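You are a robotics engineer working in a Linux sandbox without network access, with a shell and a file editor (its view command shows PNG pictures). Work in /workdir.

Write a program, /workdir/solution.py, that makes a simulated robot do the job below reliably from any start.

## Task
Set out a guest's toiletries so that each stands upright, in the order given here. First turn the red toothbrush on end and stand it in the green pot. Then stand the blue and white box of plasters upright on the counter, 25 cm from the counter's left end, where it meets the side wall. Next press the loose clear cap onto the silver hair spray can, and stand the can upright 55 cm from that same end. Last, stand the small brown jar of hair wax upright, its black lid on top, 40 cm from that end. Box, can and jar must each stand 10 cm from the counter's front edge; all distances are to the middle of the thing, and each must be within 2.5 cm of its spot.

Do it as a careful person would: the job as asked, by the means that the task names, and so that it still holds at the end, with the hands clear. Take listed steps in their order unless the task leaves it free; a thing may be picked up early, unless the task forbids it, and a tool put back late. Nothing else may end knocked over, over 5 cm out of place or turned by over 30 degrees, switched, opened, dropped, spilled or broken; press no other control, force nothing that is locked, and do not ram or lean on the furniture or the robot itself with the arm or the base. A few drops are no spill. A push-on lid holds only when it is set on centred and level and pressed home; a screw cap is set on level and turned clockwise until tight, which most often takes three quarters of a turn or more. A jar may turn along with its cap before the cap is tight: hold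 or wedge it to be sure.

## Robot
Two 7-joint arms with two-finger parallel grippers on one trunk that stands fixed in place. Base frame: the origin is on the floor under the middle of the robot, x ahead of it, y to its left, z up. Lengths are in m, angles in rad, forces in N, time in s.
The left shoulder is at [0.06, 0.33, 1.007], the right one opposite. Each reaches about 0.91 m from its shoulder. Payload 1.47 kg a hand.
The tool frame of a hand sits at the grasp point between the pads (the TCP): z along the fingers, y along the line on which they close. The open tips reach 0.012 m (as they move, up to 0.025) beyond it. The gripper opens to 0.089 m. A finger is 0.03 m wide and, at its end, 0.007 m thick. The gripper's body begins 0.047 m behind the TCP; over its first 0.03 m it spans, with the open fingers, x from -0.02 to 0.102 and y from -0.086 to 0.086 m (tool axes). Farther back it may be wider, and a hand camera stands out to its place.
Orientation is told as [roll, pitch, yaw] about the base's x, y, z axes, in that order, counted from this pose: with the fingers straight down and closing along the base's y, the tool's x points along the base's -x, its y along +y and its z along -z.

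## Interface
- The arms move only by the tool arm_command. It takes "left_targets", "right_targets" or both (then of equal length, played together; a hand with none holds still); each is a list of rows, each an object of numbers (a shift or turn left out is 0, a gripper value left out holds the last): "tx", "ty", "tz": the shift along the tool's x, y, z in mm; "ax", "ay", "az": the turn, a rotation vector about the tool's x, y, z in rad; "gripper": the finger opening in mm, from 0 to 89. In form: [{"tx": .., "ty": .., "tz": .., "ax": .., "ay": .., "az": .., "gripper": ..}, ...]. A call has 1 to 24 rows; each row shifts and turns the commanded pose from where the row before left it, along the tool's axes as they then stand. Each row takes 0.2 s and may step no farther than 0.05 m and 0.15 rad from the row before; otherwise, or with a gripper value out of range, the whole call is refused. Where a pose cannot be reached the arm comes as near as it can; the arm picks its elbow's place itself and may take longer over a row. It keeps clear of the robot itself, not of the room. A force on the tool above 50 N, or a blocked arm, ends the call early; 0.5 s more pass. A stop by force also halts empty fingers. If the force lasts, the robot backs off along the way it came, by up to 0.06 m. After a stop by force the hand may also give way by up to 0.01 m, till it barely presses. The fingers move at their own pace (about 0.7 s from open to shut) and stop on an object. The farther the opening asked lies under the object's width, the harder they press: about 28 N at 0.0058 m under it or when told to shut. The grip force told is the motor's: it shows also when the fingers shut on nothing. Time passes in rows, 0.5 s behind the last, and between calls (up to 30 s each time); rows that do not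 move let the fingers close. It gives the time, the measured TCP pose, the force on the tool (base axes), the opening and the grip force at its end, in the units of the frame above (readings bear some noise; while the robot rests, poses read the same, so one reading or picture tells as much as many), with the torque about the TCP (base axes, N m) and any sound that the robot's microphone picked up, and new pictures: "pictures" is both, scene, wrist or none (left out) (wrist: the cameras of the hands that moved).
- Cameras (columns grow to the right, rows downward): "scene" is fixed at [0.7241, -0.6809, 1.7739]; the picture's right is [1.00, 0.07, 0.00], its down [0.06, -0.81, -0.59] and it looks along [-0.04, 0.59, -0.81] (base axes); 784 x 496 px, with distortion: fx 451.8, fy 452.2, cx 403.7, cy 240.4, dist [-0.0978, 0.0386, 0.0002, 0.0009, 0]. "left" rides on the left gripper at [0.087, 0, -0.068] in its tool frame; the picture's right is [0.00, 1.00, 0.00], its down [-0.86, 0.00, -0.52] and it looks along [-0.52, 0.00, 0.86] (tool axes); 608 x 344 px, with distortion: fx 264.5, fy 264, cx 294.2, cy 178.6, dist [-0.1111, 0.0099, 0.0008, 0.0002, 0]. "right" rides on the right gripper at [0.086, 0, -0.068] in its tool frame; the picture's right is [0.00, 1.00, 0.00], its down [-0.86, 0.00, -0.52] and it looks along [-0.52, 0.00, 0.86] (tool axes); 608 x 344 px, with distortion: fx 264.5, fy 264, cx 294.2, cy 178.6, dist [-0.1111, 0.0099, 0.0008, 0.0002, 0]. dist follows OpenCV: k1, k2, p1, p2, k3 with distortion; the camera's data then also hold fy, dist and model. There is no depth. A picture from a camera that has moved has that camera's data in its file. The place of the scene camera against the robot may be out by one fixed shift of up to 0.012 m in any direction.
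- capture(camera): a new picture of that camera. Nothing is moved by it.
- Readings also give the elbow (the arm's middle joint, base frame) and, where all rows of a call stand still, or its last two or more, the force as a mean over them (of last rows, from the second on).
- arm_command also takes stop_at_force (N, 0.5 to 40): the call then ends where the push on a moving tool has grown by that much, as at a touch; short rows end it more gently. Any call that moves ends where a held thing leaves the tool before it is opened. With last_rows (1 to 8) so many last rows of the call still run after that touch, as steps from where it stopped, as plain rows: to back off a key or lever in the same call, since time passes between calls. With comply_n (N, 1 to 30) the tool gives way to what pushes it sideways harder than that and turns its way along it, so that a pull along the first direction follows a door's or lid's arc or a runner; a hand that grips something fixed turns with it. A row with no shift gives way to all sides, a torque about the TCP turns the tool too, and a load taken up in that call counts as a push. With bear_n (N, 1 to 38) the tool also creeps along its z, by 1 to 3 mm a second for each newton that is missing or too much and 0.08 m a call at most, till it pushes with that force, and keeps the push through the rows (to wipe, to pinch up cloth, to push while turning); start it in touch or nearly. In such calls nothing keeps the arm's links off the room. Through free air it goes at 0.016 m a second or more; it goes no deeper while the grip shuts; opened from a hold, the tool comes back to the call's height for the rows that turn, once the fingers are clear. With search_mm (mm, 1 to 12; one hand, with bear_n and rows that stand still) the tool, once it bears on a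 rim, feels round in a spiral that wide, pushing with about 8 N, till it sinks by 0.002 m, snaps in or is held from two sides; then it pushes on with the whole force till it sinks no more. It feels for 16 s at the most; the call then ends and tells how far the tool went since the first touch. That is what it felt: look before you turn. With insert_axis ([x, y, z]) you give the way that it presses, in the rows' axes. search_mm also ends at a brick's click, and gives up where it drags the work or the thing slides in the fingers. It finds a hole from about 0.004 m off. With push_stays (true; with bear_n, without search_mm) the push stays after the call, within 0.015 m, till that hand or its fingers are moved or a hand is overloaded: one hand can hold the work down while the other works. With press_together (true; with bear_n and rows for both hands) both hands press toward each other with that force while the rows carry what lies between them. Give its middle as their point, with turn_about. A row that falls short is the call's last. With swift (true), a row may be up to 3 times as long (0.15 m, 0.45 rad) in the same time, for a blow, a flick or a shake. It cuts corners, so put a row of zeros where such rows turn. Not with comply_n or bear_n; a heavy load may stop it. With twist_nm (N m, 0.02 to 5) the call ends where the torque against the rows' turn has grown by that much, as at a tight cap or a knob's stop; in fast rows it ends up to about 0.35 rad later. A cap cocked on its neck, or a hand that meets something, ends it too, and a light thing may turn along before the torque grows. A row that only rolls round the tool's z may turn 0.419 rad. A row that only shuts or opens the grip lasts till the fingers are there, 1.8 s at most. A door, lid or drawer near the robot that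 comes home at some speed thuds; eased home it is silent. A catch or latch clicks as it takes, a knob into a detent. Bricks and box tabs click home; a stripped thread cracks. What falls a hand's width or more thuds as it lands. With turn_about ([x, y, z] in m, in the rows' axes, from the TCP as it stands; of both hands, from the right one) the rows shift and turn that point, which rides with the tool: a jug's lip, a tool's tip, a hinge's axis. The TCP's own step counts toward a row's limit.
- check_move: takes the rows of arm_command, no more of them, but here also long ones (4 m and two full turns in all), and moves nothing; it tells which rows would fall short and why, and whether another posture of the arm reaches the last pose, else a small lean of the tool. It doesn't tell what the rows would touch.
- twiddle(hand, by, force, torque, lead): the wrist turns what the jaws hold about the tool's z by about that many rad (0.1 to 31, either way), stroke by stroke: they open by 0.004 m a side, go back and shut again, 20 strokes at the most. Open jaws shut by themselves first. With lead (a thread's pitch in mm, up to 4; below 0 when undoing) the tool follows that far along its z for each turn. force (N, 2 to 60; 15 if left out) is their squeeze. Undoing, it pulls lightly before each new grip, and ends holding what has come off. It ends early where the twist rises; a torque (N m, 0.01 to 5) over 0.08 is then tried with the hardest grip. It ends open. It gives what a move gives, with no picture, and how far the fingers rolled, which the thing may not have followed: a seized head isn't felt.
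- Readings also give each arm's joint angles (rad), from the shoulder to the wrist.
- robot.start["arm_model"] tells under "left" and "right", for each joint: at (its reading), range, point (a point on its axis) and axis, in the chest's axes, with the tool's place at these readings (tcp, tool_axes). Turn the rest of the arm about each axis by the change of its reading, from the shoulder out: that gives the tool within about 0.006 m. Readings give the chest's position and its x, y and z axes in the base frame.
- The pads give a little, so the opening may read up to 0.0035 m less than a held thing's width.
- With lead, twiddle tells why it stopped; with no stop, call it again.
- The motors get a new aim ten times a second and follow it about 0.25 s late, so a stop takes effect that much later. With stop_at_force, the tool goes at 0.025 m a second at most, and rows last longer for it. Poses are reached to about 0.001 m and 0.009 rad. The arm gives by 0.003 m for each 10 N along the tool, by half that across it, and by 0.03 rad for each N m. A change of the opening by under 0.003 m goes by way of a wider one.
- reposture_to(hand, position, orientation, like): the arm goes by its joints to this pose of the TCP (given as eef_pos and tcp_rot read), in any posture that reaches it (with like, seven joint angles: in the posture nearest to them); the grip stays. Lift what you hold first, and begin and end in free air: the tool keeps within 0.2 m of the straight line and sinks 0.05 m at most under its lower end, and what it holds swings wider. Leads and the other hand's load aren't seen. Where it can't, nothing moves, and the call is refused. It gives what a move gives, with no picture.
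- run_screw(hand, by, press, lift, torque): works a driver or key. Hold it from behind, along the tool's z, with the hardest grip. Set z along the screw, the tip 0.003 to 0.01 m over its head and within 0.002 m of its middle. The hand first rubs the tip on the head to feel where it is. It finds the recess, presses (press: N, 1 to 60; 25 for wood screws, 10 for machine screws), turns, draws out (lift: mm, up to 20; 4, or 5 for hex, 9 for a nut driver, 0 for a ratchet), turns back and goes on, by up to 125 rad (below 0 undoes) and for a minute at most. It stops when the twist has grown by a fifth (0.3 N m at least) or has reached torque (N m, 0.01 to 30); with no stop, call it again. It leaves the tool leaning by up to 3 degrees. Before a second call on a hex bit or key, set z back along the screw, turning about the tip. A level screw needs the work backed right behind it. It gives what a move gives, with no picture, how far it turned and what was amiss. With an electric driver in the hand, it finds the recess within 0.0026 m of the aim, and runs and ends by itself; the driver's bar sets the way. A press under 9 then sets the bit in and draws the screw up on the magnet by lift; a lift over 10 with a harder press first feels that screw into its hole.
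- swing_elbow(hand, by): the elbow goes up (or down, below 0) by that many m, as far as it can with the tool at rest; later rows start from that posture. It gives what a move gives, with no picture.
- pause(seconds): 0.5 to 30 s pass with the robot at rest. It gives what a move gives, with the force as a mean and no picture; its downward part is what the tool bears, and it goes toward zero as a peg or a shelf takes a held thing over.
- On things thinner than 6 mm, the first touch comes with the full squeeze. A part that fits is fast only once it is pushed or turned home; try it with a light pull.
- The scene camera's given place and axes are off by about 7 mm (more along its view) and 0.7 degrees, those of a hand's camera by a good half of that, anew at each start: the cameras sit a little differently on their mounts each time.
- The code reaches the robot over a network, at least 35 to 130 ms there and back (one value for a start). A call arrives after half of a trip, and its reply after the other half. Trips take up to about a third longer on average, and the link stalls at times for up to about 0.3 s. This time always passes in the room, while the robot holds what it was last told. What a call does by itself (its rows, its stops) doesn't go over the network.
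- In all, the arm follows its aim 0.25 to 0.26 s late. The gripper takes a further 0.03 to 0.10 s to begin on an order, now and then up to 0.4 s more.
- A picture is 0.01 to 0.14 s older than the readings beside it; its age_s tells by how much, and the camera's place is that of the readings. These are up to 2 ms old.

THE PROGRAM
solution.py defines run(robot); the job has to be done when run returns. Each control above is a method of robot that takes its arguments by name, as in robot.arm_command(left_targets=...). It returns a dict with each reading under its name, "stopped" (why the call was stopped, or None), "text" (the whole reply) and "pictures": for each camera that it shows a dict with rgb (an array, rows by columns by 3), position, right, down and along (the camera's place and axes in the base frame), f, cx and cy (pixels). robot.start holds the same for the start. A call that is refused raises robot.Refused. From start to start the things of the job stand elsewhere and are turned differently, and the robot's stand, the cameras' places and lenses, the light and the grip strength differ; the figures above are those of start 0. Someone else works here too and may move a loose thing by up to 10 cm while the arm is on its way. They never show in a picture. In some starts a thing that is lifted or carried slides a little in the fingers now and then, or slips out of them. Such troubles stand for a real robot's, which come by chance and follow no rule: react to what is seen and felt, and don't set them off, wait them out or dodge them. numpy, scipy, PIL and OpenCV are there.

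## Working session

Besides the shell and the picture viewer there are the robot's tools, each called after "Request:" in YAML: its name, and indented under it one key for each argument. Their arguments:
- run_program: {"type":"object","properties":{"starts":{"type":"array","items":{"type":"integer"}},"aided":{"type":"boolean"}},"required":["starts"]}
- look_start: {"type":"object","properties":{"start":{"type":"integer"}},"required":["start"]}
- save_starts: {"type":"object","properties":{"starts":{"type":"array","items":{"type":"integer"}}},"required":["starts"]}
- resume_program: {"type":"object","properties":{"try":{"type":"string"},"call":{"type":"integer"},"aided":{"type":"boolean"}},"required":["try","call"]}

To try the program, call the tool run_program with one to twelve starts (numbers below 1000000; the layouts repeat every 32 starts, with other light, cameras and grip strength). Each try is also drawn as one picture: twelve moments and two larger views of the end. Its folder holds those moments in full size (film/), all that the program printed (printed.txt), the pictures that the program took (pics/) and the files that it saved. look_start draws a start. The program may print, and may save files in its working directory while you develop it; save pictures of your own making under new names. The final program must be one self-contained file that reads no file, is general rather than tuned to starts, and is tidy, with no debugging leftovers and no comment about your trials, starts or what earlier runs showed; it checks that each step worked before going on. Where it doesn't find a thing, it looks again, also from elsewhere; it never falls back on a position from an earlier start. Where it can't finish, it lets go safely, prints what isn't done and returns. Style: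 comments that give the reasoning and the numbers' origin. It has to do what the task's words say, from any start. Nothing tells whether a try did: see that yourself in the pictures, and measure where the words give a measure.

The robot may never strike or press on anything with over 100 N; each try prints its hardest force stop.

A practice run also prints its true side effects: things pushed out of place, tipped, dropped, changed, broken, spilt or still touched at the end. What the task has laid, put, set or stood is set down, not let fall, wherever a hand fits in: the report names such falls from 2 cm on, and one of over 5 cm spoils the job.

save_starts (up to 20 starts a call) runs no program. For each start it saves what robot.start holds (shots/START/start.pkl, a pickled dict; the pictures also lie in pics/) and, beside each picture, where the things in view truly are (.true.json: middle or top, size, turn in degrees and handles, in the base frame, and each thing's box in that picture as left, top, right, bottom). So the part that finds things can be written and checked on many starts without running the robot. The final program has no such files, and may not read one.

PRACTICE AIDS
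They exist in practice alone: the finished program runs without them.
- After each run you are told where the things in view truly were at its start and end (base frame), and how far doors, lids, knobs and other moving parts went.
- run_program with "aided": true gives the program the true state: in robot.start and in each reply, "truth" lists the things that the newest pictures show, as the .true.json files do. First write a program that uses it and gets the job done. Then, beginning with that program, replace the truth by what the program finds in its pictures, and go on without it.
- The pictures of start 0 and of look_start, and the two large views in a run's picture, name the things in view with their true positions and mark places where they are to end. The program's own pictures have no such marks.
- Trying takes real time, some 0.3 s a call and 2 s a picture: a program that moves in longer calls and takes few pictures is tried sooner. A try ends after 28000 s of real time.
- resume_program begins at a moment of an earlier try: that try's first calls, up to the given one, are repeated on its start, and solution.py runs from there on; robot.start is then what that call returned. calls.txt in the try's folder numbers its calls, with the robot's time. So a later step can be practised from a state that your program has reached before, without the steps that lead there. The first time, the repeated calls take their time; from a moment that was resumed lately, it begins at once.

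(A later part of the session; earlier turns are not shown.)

```bash
cd /workdir/dev && wc -l parts/*.py && cat parts/10_geometry.py parts/20_arm.py
```

```text
  188 parts/10_geometry.py
  183 parts/20_arm.py
  293 parts/30_plan.py
  154 parts/40_view.py
  229 parts/41_shapes.py
  167 parts/50_world.py
  347 parts/60_job.py
 1561 total
"""Set out a guest's toiletries: toothbrush, box of plasters, hair spray, hair wax."""
from dataclasses import dataclass, replace
from itertools import product

import cv2
import numpy as np
from scipy.spatial.transform import Rotation

# ---------------------------------------------------------------------------
# The job and the things (metres, radians, newtons; base frame)
# ---------------------------------------------------------------------------

FROM_EDGE = 0.10                                       # from the task
FROM_WALL = {"box": 0.25, "can": 0.55, "jar": 0.40}    # from the task
COUNTER_Z = 0.816                                      # height of the counter top
UP = np.array([0.0, 0.0, 1.0])

# Half sizes along each thing's own axes; its z points up when it stands as it should.
HALF = {
    "brush": (0.007, 0.007, 0.095),
    "pot": (0.039, 0.039, 0.050),
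    "box": (0.036, 0.013, 0.0525),
    "can": (0.023, 0.023, 0.1025),      # with the spray button
    "capped": (0.026, 0.026, 0.1055),   # the can with its cap on
    "cap": (0.026, 0.026, 0.030),
    "jar": (0.028, 0.028, 0.036),       # with the lid
}
POT_FLOOR = 0.006     # thickness of the pot's bottom
CAP_SEAT = 0.151      # height of the cap's rim over the can's foot once it is home


def unit(v):
    return v / np.maximum(np.linalg.norm(v, axis=-1, keepdims=True), 1e-12)


def wrap(angle):
    return (angle + np.pi) % (2 * np.pi) - np.pi


def turn(axis, angle):
    """Rotation matrices about the x (0), y (1) or z (2) axis, for any shape of angle."""
    angle = np.asarray(angle, float)
    i, j = (axis + 1) % 3, (axis + 2) % 3
    out = np.zeros(angle.shape + (3, 3))
    out[..., axis, axis] = 1
    out[..., i, i] = out[..., j, j] = np.cos(angle)
    out[..., j, i] = np.sin(angle)
    out[..., i, j] = -np.sin(angle)
    return out


def apply(rot, v):
    return (rot @ np.asarray(v, float)[..., None])[..., 0]


def transposed(rot):
    return np.swapaxes(rot, -1, -2)


# A hand's pose is [x, y, z, heading, tilt, roll]. With the fingers straight down, the
# heading is the side on which the camera rides. A tilt swings the fingers toward the
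# heading and leaves the closing line level; a roll leans the hand along that line.
X, Y, Z, HEADING, TILT, ROLL = range(6)


def tool_axes(pose):
    pose = np.asarray(pose, float)
    return (turn(2, pose[..., HEADING]) @ turn(0, pose[..., ROLL]) @ turn(1, -pose[..., TILT])
            @ np.diag([1.0, -1.0, -1.0]))


def pose_from(position, axes, heading_near):
    """The inverse of tool_axes; of the equal headings, the one nearest to heading_near."""
    heading, roll, pitch = Rotation.from_matrix(axes @ np.diag([1.0, -1.0, -1.0])).as_euler("ZXY")
    return np.r_[position, heading_near + wrap(heading - heading_near), -pitch, roll]


def lattice(*ranges):
    return np.stack(np.meshgrid(*ranges, indexing="ij"), -1).reshape(-1, len(ranges))


def raised(pose, by):
    return pose + np.multiply.outer(by, [0, 0, 1, 0, 0, 0])


@dataclass
class Thing:
    """A thing's middle and axes: in the base frame or, while it is held, in the tool's."""
    name: str
    centre: np.ndarray
    axes: np.ndarray

    @property
    def half(self):
        return np.array(HALF[self.name])

    @property
    def up(self):
        return self.axes[:, 2]

    @property
    def upright(self):
        return self.up[2] > 0.95

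    def moved(self, position, axes):
        return replace(self, centre=position + axes @ self.centre, axes=axes @ self.axes)

    def seen_from(self, position, axes):
        return replace(self, centre=axes.T @ (self.centre - position), axes=axes.T @ self.axes)

    def depth(self):
        """How far the lowest point lies under the middle."""
        down = np.abs(self.axes[2])
        if self.name == "box":
            return down @ self.half
        return np.hypot(down[0], down[1]) * self.half[0] + down[2] * self.half[2]

    def distance(self, points):
        """Signed distance of points (3, ...) from the thing, taken as a block or a cylinder."""
        local = np.tensordot(self.axes.T.astype(points.dtype), points, 1)
        x, y, z = (np.abs(row - shift) for row, shift in zip(local, (self.centre @ self.axes).tolist()))
        a, b, c = HALF[self.name]
        if self.name == "box":
            return block_distance(block_distance(x - a, y - b), z - c)
        return block_distance(np.sqrt(x * x + y * y) - a, z - c)

    def balls(self):
        """Balls (x, y, z, radius) that fill the thing, for the clearance while it is carried."""
        a, radius, c = self.half
        along = np.linspace(-1, 1, int(c / 0.015) + 2) * (c - radius)
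        across = np.linspace(-1, 1, 4) * (a - radius) if self.name == "box" else [0.0]
        balls = [(x, 0, z, radius) for x in across for z in along]
        if self.name == "box":
            balls += [(x * a, y * radius, z * c, 0) for x, y, z in product((-1, 1), repeat=3)]
        else:
            balls += [(radius * np.cos(k), radius * np.sin(k), z, 0)
                      for k in np.arange(6) * np.pi / 3 for z in (-c, c)]
        balls = np.array(balls)
        return np.c_[self.centre + balls[:, :3] @ self.axes.T, balls[:, 3]]


def block_distance(a, b):
    """Signed distance from a corner, given how far points lie outside its two faces."""
    return np.where((a > 0) & (b > 0), np.sqrt(a * a + b * b), np.maximum(a, b))


def standing(name, xy, yaw=0.0):
    return Thing(name, np.r_[xy[0], xy[1], COUNTER_Z + HALF[name][2]], turn(2, yaw))


def resting(name, axes):
    """A thing that rests on the counter with these axes, as yet at no place in particular."""
    thing = Thing(name, np.zeros(3), axes)
    return replace(thing, centre=(COUNTER_Z + thing.depth()) * UP)


@dataclass
class Counter:
    """The front left corner of the counter top and the way its depth runs."""
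    corner: np.ndarray
    yaw: float

    def place(self, from_edge, from_wall):
        return self.corner + apply(turn(2, self.yaw)[:2, :2], np.stack([from_edge, -from_wall], -1))

    def measure(self, points):
        """Distances of points (2 or 3, ...) from the front edge and from the side wall."""
        x, y = points[0] - float(self.corner[0]), points[1] - float(self.corner[1])
        cos, sin = float(np.cos(self.yaw)), float(np.sin(self.yaw))
        return cos * x + sin * y, sin * x - cos * y

    def top_distance(self, points):
        """Distance from the top; the margin of 0.03 in front takes in the cupboard handles."""
        from_edge, _ = self.measure(points)
        return block_distance(-0.03 - from_edge, points[2] - COUNTER_Z)

    def room_distance(self, points):
        """Distance from the side wall and from the rows of other things at the back."""
        from_edge, from_wall = self.measure(points)
        height = points[2] - COUNTER_Z
        nearest = from_wall
        # Begins at (from the edge), height: sponge and nail brush; scrubbing brush;
        # bottles, soap and tap; the back wall.
        for begins, top in ((0.315, 0.04), (0.46, 0.10), (0.52, 0.32), (0.62, 2.0)):
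            nearest = np.minimum(nearest, block_distance(begins - from_edge, height - top))
        return nearest


# ---------------------------------------------------------------------------
# The arms: a model to plan with, and the means to move
# ---------------------------------------------------------------------------

OPEN = 0.089
FINGER_HALF_WIDTH = 0.015
FINGER_BALLS = 16       # the first so many balls of hand_balls are the fingers


def tip_reach(gap):
    """How far the tips reach beyond the TCP; they move on an arc as the fingers shut."""
    return np.interp(gap, [0.0, 0.04, 0.065, OPEN], [0.0245, 0.024, 0.020, 0.012])


def hand_balls(gap):
    """Balls (x, y, z, radius) in the tool frame that cover the hand, measured on the gripper."""
    tip, inner = tip_reach(gap), gap / 2
    knuckle_y, knuckle_z = 0.054 + 0.36 * gap, -0.056 - (0.024 - tip)
    balls = [(x, s * (inner + r), tip - back, r) for s in (-1, 1) for x in (-0.009, 0.009)
             for back, r in ((0.004, 0.005), (0.017, 0.0075), (0.030, 0.0075), (0.043, 0.0075))]
    for s in (-1, 1):
        balls += [(0, s * (knuckle_y - 0.009), knuckle_z, 0.011),
                  (0, s * (knuckle_y + inner) / 2, (knuckle_z + tip - 0.045) / 2, 0.011),
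                  (-0.010, s * 0.040, -0.060, 0.014), (0.018, s * 0.040, -0.060, 0.014),
                  (0.004, s * 0.024, -0.076, 0.029), (0, s * 0.018, -0.108, 0.035),
                  (0, s * 0.016, -0.136, 0.038)]
    balls += [(0, 0, z, 0.044) for z in (-0.17, -0.21, -0.25)]
    balls += [(0.093, 0, -0.080, 0.022), (0.060, 0, -0.108, 0.012)]   # the camera and its strut
    balls += [(-0.038, 0, -0.100, 0.027)]                             # the block opposite it
    return np.array(balls)


class Arm:
    """Kinematics from robot.start["arm_model"], for many postures at once."""

    # The links as balls: between which joints, how far along, radius (with the motor housings).
    LINKS = ((3, 3, 0.0, 0.105), (3, 5, 0.3, 0.075), (3, 5, 0.55, 0.065), (3, 5, 0.8, 0.065),
             (5, 5, 0.0, 0.080), (5, 6, 0.4, 0.055))

    def __init__(self, model, chest_position, chest_axes):
        chest = np.array(chest_axes).T
        self.zero = np.array(model["at"])
        self.limits = np.array(model["range"])
        self.points = np.array(model["point"] + [model["tcp"]]) @ chest.T + chest_position
        self.axes = unit(np.array(model["axis"]) @ chest.T)
        self.tool = chest @ np.array(model["tool_axes"]).T
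        self.skew = np.array([np.cross(np.eye(3), axis) for axis in self.axes])

    def forward(self, joints):
        """Joint points followed by the TCP, joint axes, and the tool's axes."""
        rot = np.broadcast_to(np.eye(3), (len(joints), 3, 3))
        points, axes = [np.broadcast_to(self.points[0], (len(joints), 3))], []
        for i, skew in enumerate(self.skew):
            angle = (joints[:, i] - self.zero[i])[:, None, None]
            axes.append(rot @ self.axes[i])
            rot = rot @ (np.eye(3) + np.sin(angle) * skew + (1 - np.cos(angle)) * (skew @ skew))
            points.append(points[-1] + rot @ (self.points[i + 1] - self.points[i]))
        return np.stack(points, 1), np.stack(axes, 1), rot @ self.tool

    def link_balls(self, points):
        centres = [points[..., a, :] * (1 - u) + points[..., b, :] * u for a, b, u, _ in self.LINKS]
        return np.stack(centres, -2), np.array([link[3] for link in self.LINKS])

    def follow(self, joints, paths):
        """Postures along paths of poses. The robot takes the least joint motion at each step,
        and so does this. Returns postures, joint points and the miss at each step."""
        joints = np.broadcast_to(joints, (len(paths), 7))
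        postures, all_points, misses = [], [], []
        points, axes, rot = self.forward(joints)
        for poses in np.swapaxes(paths, 0, 1):
            wanted = tool_axes(poses)
            for last in (False, False, True):
                off = wanted @ transposed(rot)
                error = np.c_[poses[:, :3] - points[:, 7],
                              (off - transposed(off))[:, [2, 0, 1], [1, 2, 0]] / 2]
                if last:
                    break
                jac = np.concatenate([np.cross(axes, points[:, 7:] - points[:, :7]), axes], 2)
                gram = transposed(jac) @ jac + 1e-5 * np.eye(6)
                joints = joints + np.clip((jac @ np.linalg.solve(gram, error[..., None]))[..., 0], -0.5, 0.5)
                points, axes, rot = self.forward(joints)
            postures.append(joints)
            all_points.append(points)
            misses.append(np.linalg.norm(error * [1, 1, 1, 0.2, 0.2, 0.2], axis=1))
        return np.stack(postures, 1), np.stack(all_points, 1), np.stack(misses, 1)


def subdivide(routes, step, angle):
    """Poses along routes (..., waypoints, 6), in steps no longer than step and angle."""
    pieces = [routes[..., :1, :]]
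    for k in range(routes.shape[-2] - 1):
        begin, leg = routes[..., k:k + 1, :], routes[..., k + 1:k + 2, :] - routes[..., k:k + 1, :]
        # The three angles' axes are at right angles or nearly so.
        count = max(np.linalg.norm(leg[..., :3], axis=-1).max() / step,
                    np.linalg.norm(leg[..., 3:], axis=-1).max() / angle)
        count = int(np.ceil(count - 1e-6))
        pieces.append(begin + leg * (np.arange(1, count + 1) / max(count, 1))[:, None])
    return np.concatenate(pieces, -2)


class Hand:
    """One arm of the robot, moved through poses."""

    def __init__(self, robot, side, readings):
        self.robot, self.side, self.readings = robot, side, readings
        self.arm = Arm(robot.start["arm_model"][side], readings["chest position"], readings["chest axes"])
        self.shoulder = self.arm.points[0]
        self.pose = pose_from(*self.measured(), np.pi)   # the commanded pose, which rows build on
        self.held = None        # the thing between the fingers, in the tool frame
        self.mount = None       # the camera's place, once it is calibrated
        self.sounds = ""

    def read(self, what):
        return np.array(self.readings[f"{self.side}_{what}"])

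    def measured(self):
        """Position and axes of the tool as read."""
        axes = Rotation.from_euler("xyz", self.read("tcp_rot")).as_matrix() @ np.diag([-1.0, 1.0, -1.0])
        return self.read("eef_pos"), axes

    @property
    def joints(self):
        return self.read("joint angles")

    @property
    def gap(self):
        return float(self.read("finger_gap"))

    def balls(self):
        """Centres and radii of balls that cover the arm and the hand as they stand."""
        position, axes = self.measured()
        links, radii = self.arm.link_balls(self.arm.forward(self.joints[None])[0][0])
        hand = hand_balls(self.gap)
        return np.vstack([links, position + hand[:, :3] @ axes.T]), np.r_[radii, hand[:, 3]]

    def take(self, reply):
        self.readings.update(reply)
        self.sounds += " ".join(line for line in reply["text"].splitlines() if line.startswith("heard"))
        return reply

    def command(self, rows, **options):
        return self.take(self.robot.arm_command(**{f"{self.side}_targets": rows}, **options))

    def move(self, route, step=0.04, angle=0.13, **options):
        """Go through the route's poses. Returns why the robot stopped early, or None."""
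        route = np.vstack([self.pose, route])
        path = subdivide(route, step, angle)
        if len(path) == 1:
            return None
        # The arm comes to rest the nearer to its aim the shorter the last rows are.
        if np.linalg.norm(path[-1, :3] - path[-2, :3]) > 0.004:
            path = np.vstack([path[:-1], path[-2] + np.outer([0.6, 0.87, 0.97, 1], path[-1] - path[-2])])
        axes = tool_axes(path)
        shifts = apply(transposed(axes[:-1]), np.diff(path[:, :3], axis=0)) * 1000
        turns = Rotation.from_matrix(transposed(axes[:-1]) @ axes[1:]).as_rotvec()
        rows = [dict(zip(("tx", "ty", "tz", "ax", "ay", "az"), row)) for row in np.c_[shifts, turns].tolist()]
        for first in range(0, len(rows), 24):
            stopped = self.command(rows[first:first + 24], **options)["stopped"]
            self.pose = path[min(first + 24, len(rows))]
            position, axes = self.measured()
            astray = (np.linalg.norm(position - self.pose[:3]) > 0.012
                      or Rotation.from_matrix(axes.T @ tool_axes(self.pose)).magnitude() > 0.06)
            if stopped or astray:
                # The commanded pose is then as far along as the tool got.
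                nearest = path[np.argmin(np.linalg.norm(path[:, :3] - position, axis=1))]
                kept_axes = np.allclose(route[:, 3:], route[0, 3:]) and stopped
                self.pose = (np.r_[position, nearest[3:]] if kept_axes
                             else pose_from(position, axes, nearest[HEADING]))
                return stopped or "the arm fell short"
        return None

    def feel(self, pose, force, step=0.004):
        """Go slowly toward a pose until the tool meets something. True if it did."""
        stopped = self.move([pose], step, stop_at_force=force)
        return stopped is not None and "force" in stopped

    def grip(self, gap):
        self.command([{"gripper": float(np.clip(gap, 0, OPEN)) * 1000}])

    def mean_force(self, seconds=1.0):
        return np.array(self.take(self.robot.pause(seconds=seconds))[f"{self.side}_mean force"])
```

```bash
cd /workdir/dev && cat parts/30_plan.py
```

```text
# ---------------------------------------------------------------------------
# Planning: many candidate routes are costed at once and the cheapest is taken
# ---------------------------------------------------------------------------

LEAST_CLEARANCE = 0.004     # twice what the calibrated cameras err by
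EASY_CLEARANCE = 0.035      # more room than this earns nothing
LIFT = 0.015                # a thing rides this high over the counter, so a slip does little harm
HOVER = 0.03                # the tips wait this high over a thing for the last look
OVER_ALL = COUNTER_Z + 0.26  # with the TCP this high, the tips clear the capped can
HEADINGS = np.radians(np.arange(-180, 180, 15))


def carried_points(poses, balls):
    """Centres (3, ball, ...) of balls given in the tool frame, at any shape of poses."""
    axes = np.moveaxis(tool_axes(poses), (-1, -2), (0, 1)).astype(np.float32)
    points = np.swapaxes(np.tensordot(balls[:, :3].astype(np.float32), axes, 1), 0, 1)
    return points + np.moveaxis(poses[..., :3], -1, 0)[:, None].astype(np.float32)


def least(distances, radii):
    """The least clearance of any ball, from the distances (ball, ...) of their centres."""
    return (distances - radii.astype(np.float32).reshape((-1,) + (1,) * (distances.ndim - 1))).min(0)


class Scene:
    """What a hand has to keep clear of. Its fingers may come close to the things in near."""

    def __init__(self, counter, things, other, near=()):
        self.counter, self.things, self.near = counter, list(things), near
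        position, axes = other.measured()
        links, radii = other.arm.link_balls(other.arm.forward(other.joints[None])[0][0])
        self.other = (np.vstack([links, position - 0.06 * axes[:, 2], position - 0.17 * axes[:, 2]]),
                      np.r_[radii, 0.12, 0.08])

    def hand_clearance(self, poses, gap):
        balls = hand_balls(gap)
        points = carried_points(poses, balls)
        room = self.counter.room_distance(points)
        # The fingers' height over the counter is set by the grasp itself.
        body = points[:, FINGER_BALLS:]
        close = self.counter.top_distance(body)
        for thing in self.things:
            if thing.name in self.near:
                close = np.minimum(close, thing.distance(body) + 0.01)
            else:
                room = np.minimum(room, thing.distance(points))
        return np.minimum(least(room, balls[:, 3]), least(close, balls[FINGER_BALLS:, 3]))

    def load_clearance(self, poses, held):
        """The held thing's distance from other things, and its height over the counter."""
        balls = held.balls()
        points = carried_points(poses, balls)
        room = self.counter.room_distance(points)
        for thing in self.things:
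            room = np.minimum(room, thing.distance(points))
        return least(room, balls[:, 3]), least(points[2], balls[:, 3]) - COUNTER_Z

    def arm_clearance(self, arm, joint_points):
        centres, radii = arm.link_balls(joint_points)
        points = np.moveaxis(centres, (-1, -2), (0, 1))
        room = np.minimum(self.counter.room_distance(points), self.counter.top_distance(points))
        for thing in self.things:
            room = np.minimum(room, thing.distance(points))
        room = least(room, radii)
        # Toward the other arm, the hand counts as two more balls.
        points = np.concatenate([points, np.moveaxis(joint_points[..., 6:, :], (-1, -2), (0, 1))], 1)
        for centre, radius in zip(*self.other):
            apart = np.sqrt(sum((row - c) ** 2 for row, c in zip(points, centre))) - radius
            room = np.minimum(room, least(apart, np.r_[radii, 0.08, 0.08]))
        return room


def tightness(clearance, begins_tight=True):
    """Cost of the clearances along paths. A path that begins too tight may not get tighter."""
    needed = np.minimum(LEAST_CLEARANCE, clearance[..., :1] - 0.002) if begins_tight else LEAST_CLEARANCE
    lack = np.clip(1 - clearance / EASY_CLEARANCE, 0, None) ** 2
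    return np.where((clearance < needed).any(-1), np.inf, 3 * lack.max(-1) + 3 * lack.mean(-1))


def shape_cost(scene, routes, gap, held=None):
    """Cost of routes for the hand and its load alone: room, length and, if laden, height."""
    paths = subdivide(routes, 0.025, 0.25)
    legs = np.diff(routes, axis=1)
    cost = np.linalg.norm(legs[..., :3], axis=-1).sum(1) + 0.1 * np.abs(legs[..., 3:]).sum((1, 2))
    cost += tightness(scene.hand_clearance(paths, gap))
    if held is not None:
        room, height = scene.load_clearance(paths, held)
        from_edge, _ = scene.counter.measure(carried_points(paths, held.centre[None])[:, 0])
        too_low = height < np.minimum(0.006, np.minimum(height[:, :1], height[:, -1:]) - 0.002)
        cost += tightness(room) + 6 * height.mean(1) + 30 * np.clip(0.06 - from_edge, 0, None).mean(1)
        cost[too_low.any(1)] = np.inf
    return cost


def arm_cost(scene, arm, joints, routes):
    """Cost of routes for the arm: reach, joint limits and room. Also the postures at their ends."""
    postures, points, misses = arm.follow(joints, subdivide(routes, 0.04, 0.2))
    # The robot swings its elbow about once a joint nears its end, so 0.12 rad are kept in hand.
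    spare = np.minimum(postures - arm.limits[:, 0], arm.limits[:, 1] - postures)
    spare[..., 3] = np.minimum(spare[..., 3], postures[..., 3] - 0.43)   # joint 4 is stretched out at 0.4
    spare = spare.min(-1)
    jumps = np.abs(np.diff(postures, axis=1, prepend=postures[:, :1])).max((1, 2))
    cost = tightness(scene.arm_clearance(arm, points)) + 3 * np.clip(0.5 - spare[:, -1], 0, None) + jumps
    bad = (misses.max(1) > 0.004) | (jumps > 0.6) | (spare < np.minimum(0.12, spare[:, :1] - 0.02)).any(1)
    return np.where(bad, np.inf, cost), postures[:, -1]


def rank_routes(scene, hand, joints, routes, cost, gap, held=None, tails=None):
    """Feasible routes as (cost, index, end posture), cheapest first. The arm must also
    manage the tails, which are further waypoints where the load meets its support."""
    order = np.argsort(cost)
    order = order[np.isfinite(cost[order])]
    ranked = []
    for first in range(0, len(order), 200):
        batch = order[first:first + 200]
        total = cost[batch] + shape_cost(scene, routes[batch], gap, held)
        batch, total = batch[np.isfinite(total)], total[np.isfinite(total)]
        if len(batch):
            whole = routes[batch] if tails is None else np.concatenate([routes[batch], tails[batch]], 1)
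            extra, ends = arm_cost(scene, hand.arm, joints, whole)
            ranked += [entry for entry in zip(total + extra, batch, ends) if np.isfinite(entry[0])]
        # Costs only add up, so candidates that are dear from the outset cannot win any more.
        if ranked and (first >= 600 or cost[order[first:first + 201][-1]] > min(r[0] for r in ranked) - 1.0):
            break
    return sorted(ranked, key=lambda entry: entry[0])


def unwound(hand, joints, pose, goals):
    """The goals with their headings turned by whole turns to keep joint 7 within its range."""
    def bearing(p):
        return np.arctan2(p[..., Y] - hand.shoulder[1], p[..., X] - hand.shoulder[0])
    # Joint 7 reads about the heading counted from the arm's bearing; the arms are mirror images.
    now = joints[6] * (1 if hand.side == "left" else -1)
    now += wrap(pose[HEADING] - bearing(pose) - now)
    goals = goals.copy()
    goals[:, HEADING] = (pose[HEADING] + wrap(goals[:, HEADING] - bearing(goals)) - now
                         + bearing(goals) - bearing(pose))
    return goals


def arches(pose, goals, heights):
    """Routes from a pose to each goal that rise to a height, cross over and sink.
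    Returns them with the index of each one's goal."""
    routes, index = [], []
    for height in heights:
        rise, cross = np.tile(pose, (len(goals), 1)), goals.copy()
        rise[:, Z] = np.maximum(pose[Z], height)
        cross[:, Z] = np.maximum(goals[:, Z], height)
        routes.append(np.stack([np.tile(pose, (len(goals), 1)), rise, cross, goals], 1))
        index.append(np.arange(len(goals)))
    return np.concatenate(routes), np.concatenate(index)


def detours(pose, goals, count=800):
    """Routes by way of two scattered poses, for an arm that cannot rise straight from where it is."""
    scatter = np.random.default_rng(0)
    index = scatter.integers(len(goals), size=count)
    first, second = scatter.uniform(-1, 1, (2, count, 6)) * [0.09, 0.09, 0.06, 0.5, 0.5, 0]
    first = raised(pose + first * scatter.uniform(0.3, 1, (count, 1)), 0.04)
    second += first + scatter.uniform(0.2, 0.8, (count, 1)) * (goals[index] - first)
    cross = goals[index]
    second[:, Z], cross[:, Z] = np.maximum([second[:, Z], cross[:, Z]], OVER_ALL)
    return np.stack([np.tile(pose, (count, 1)), first, second, cross, goals[index]], 1), index


def plan_travel(scene, hand, goals, cost, gap, tails=None):
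    """Ways for an empty hand to any of the goals: (cost, goal's index, route, end posture).
    It goes over everything if it can, since things may be moved while it is on its way."""
    wound = unwound(hand, hand.joints, hand.pose, goals)
    for routes, index in (arches(hand.pose, wound, [OVER_ALL, OVER_ALL + 0.06]),
                          arches(hand.pose, wound, [COUNTER_Z, COUNTER_Z + 0.16]),
                          detours(hand.pose, wound)):
        ends = None if tails is None else (tails + (wound - goals)[:, None])[index]
        ranked = rank_routes(scene, hand, hand.joints, routes, cost[index], gap, tails=ends)
        if ranked:
            return [(total, index[i], routes[i], end) for total, i, end in ranked]
    return []


def plan_carry(scene, hand, joints, pose, held, gap, ends, cost, rise, near=()):
    """The best way to carry a held thing to rise above any of the end poses, or None.
    Returns (cost, route, end pose). On the way down the fingers may come close to near."""
    ends = unwound(hand, joints, pose, ends)
    descent = subdivide(np.stack([raised(ends, rise), ends], 1), 0.02, 1)
    scene.near, kept = near, scene.near
    cost = cost + tightness(scene.hand_clearance(descent, min(gap + 0.025, OPEN)), begins_tight=False)
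    scene.near = kept
    cost += tightness(scene.load_clearance(raised(ends, rise)[:, None], held)[0], begins_tight=False)
    best = np.argsort(cost)[:24]
    best = best[np.isfinite(cost[best])]
    if not len(best):
        return None
    ends, cost = ends[best], cost[best]
    goals = raised(ends, rise)
    lifted = raised(pose, max(0.0, LIFT - scene.load_clearance(pose, held)[1]))
    routes, index = [], []
    way = goals[:, :2] - pose[:2]
    sideways = unit(way) @ [[0, 1], [-1, 0]]
    # The middle waypoint lies part of the way along, perhaps to one side; the thing gets
    # there at the height of the lift or higher, and with none or all of its turning done.
    for along, aside, extra in product((0.0, 0.5), (0, -0.06, 0.06, -0.13, 0.13), (0, 0.04, 0.08, 0.13, 0.23)):
        for climb_first, turned in ((True, 0.5), (False, 0.0), (False, 1.0)):
            if climb_first and not extra or along == 0 and aside == 0 and not climb_first and not turned:
                continue
            first = np.tile(raised(lifted, extra * climb_first), (len(goals), 1))
            middle = lifted + turned * (goals - lifted)
            middle[:, :2] = pose[:2] + along * way + aside * sideways
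            middle[:, Z] = lifted[Z] + extra
            last = goals.copy()
            last[:, Z] = np.maximum(goals[:, Z], middle[:, Z])
            routes.append(np.stack([np.tile(pose, (len(goals), 1)), first, middle, last, goals], 1))
            index.append(np.c_[np.arange(len(goals)), np.full(len(goals), 6 * abs(aside) + 6 * extra)])
    routes, (index, detour) = np.concatenate(routes), np.concatenate(index).T
    index = index.astype(int)
    ranked = rank_routes(scene, hand, joints, routes, cost[index] + detour, gap, held, ends[index, None])
    if not ranked:
        return None
    total, i, _ = ranked[0]
    return total, routes[i], ends[index[i]]


def holding_poses(held, places, floor=COUNTER_Z, lean=0.0):
    """Poses, for each place and heading, that hold a thing with its lowest point at the floor's
    height and its middle over the place: upright, or after a further tilt by lean."""
    # At tilt t the vertical is (sin t, 0, -cos t) in the tool frame.
    poses = np.zeros((len(HEADINGS), 6))
    poses[:, HEADING] = HEADINGS
    poses[:, TILT] = wrap(np.arctan2(held.up[0], -held.up[2]) + lean)
    axes = tool_axes(poses)
    poses[:, :3] = (floor + held.moved(0, axes[0]).depth()) * UP - axes @ held.centre
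    return (poses + np.pad(np.atleast_2d(places), ((0, 0), (0, 4)))[:, None]).reshape(-1, 6)


@dataclass
class Grasp:
    pose: np.ndarray
    width: float      # of the thing between the pads
    held: Thing       # the thing in the tool frame once the fingers are shut
    cost: float


def lowest_tip(tilt, gap):
    """How far the lowest corner of the fingers lies under the TCP."""
    return tip_reach(gap) * np.cos(tilt) + FINGER_HALF_WIDTH * np.abs(np.sin(tilt))


def grasps_of(thing):
    """Ways to take hold of a thing, standing or lying."""
    found = []

    def add(point, heading, tilt, width, cost, roll=0.0, gripped=thing):
        pose = np.r_[point, heading, tilt, roll]
        # The tips stay 2 mm off the counter.
        pose[Z] = max(pose[Z], COUNTER_Z + 0.002 + lowest_tip(tilt, width))
        found.append(Grasp(pose, width, gripped.seen_from(pose[:3], tool_axes(pose)), cost))

    top = thing.centre + thing.depth() * UP
    if abs(thing.up[2]) < 0.7:
        # Lying: the fingers lean toward its foot, so they still point down once it stands.
        along = np.arctan2(thing.up[1], thing.up[0])
        width = 2 * thing.half[0 if abs(thing.axes[2, 0]) < 0.7 else 1]
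        # The brush is held by the neck, which stays above the pot's rim.
        offset = {"brush": 0.038, "box": 0.02, "can": 0.0, "capped": 0.0}.get(thing.name, 0.005)
        point = thing.centre + offset * thing.up
        for lean in np.radians([0, 10, 20, 30, 40, 50]):
            for heading, tilt in ((along, -lean), (along + np.pi, lean)):
                back = -tool_axes([0, 0, 0, heading, tilt, 0])[:, 2]
                if thing.name == "brush":
                    add(point + 0.02 * back, heading, tilt, 0.006, 6 * (lean - 0.26) ** 2)
                else:
                    add(point + 0.005 * back, heading, tilt, width, 2 * (lean - 0.6) ** 2)
    elif thing.name == "box":
        # Across its thickness. Beside the wall the hand can shift along the box, lean along it,
        # or roll, which tips the box over its lower edge a little as the fingers shut.
        level = thing.axes[:, 0] * [1, 1, 0]
        for flip, tilt, shift, roll in product((0, np.pi), np.radians(np.arange(-40, 41, 10)),
                                               (0, -0.011, 0.011, -0.022, 0.022), np.radians([0, -9, 9])):
            heading = np.arctan2(level[1], level[0]) + flip
            lean = turn(2, heading) @ turn(0, roll) @ turn(2, -heading)
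            hinge = np.r_[thing.centre[:2], COUNTER_Z] - np.sign(roll) * thing.half[1] * turn(2, heading)[:, 1]
            tipped = thing.moved(hinge - lean @ hinge, lean)
            point = hinge + lean @ (top - 0.010 * UP + shift * unit(level) - hinge)
            add(point, heading, tilt, 2 * thing.half[1],
                1.2 * abs(tilt) + 30 * abs(shift) + 8 * abs(roll), roll, tipped)
    else:
        # Round things from any side; the bare can only by its body, well under the button.
        under_top = {"can": 0.085, "jar": 0.012}.get(thing.name, 0.014)
        tilts = [60, 75, 90] if thing.name == "can" else [0, 12, 24, 36, 48]
        for heading, tilt in product(HEADINGS, np.radians(tilts)):
            add(top - under_top * UP, heading, tilt, 2 * thing.half[0], 1.5 * tilt)
    return found
```

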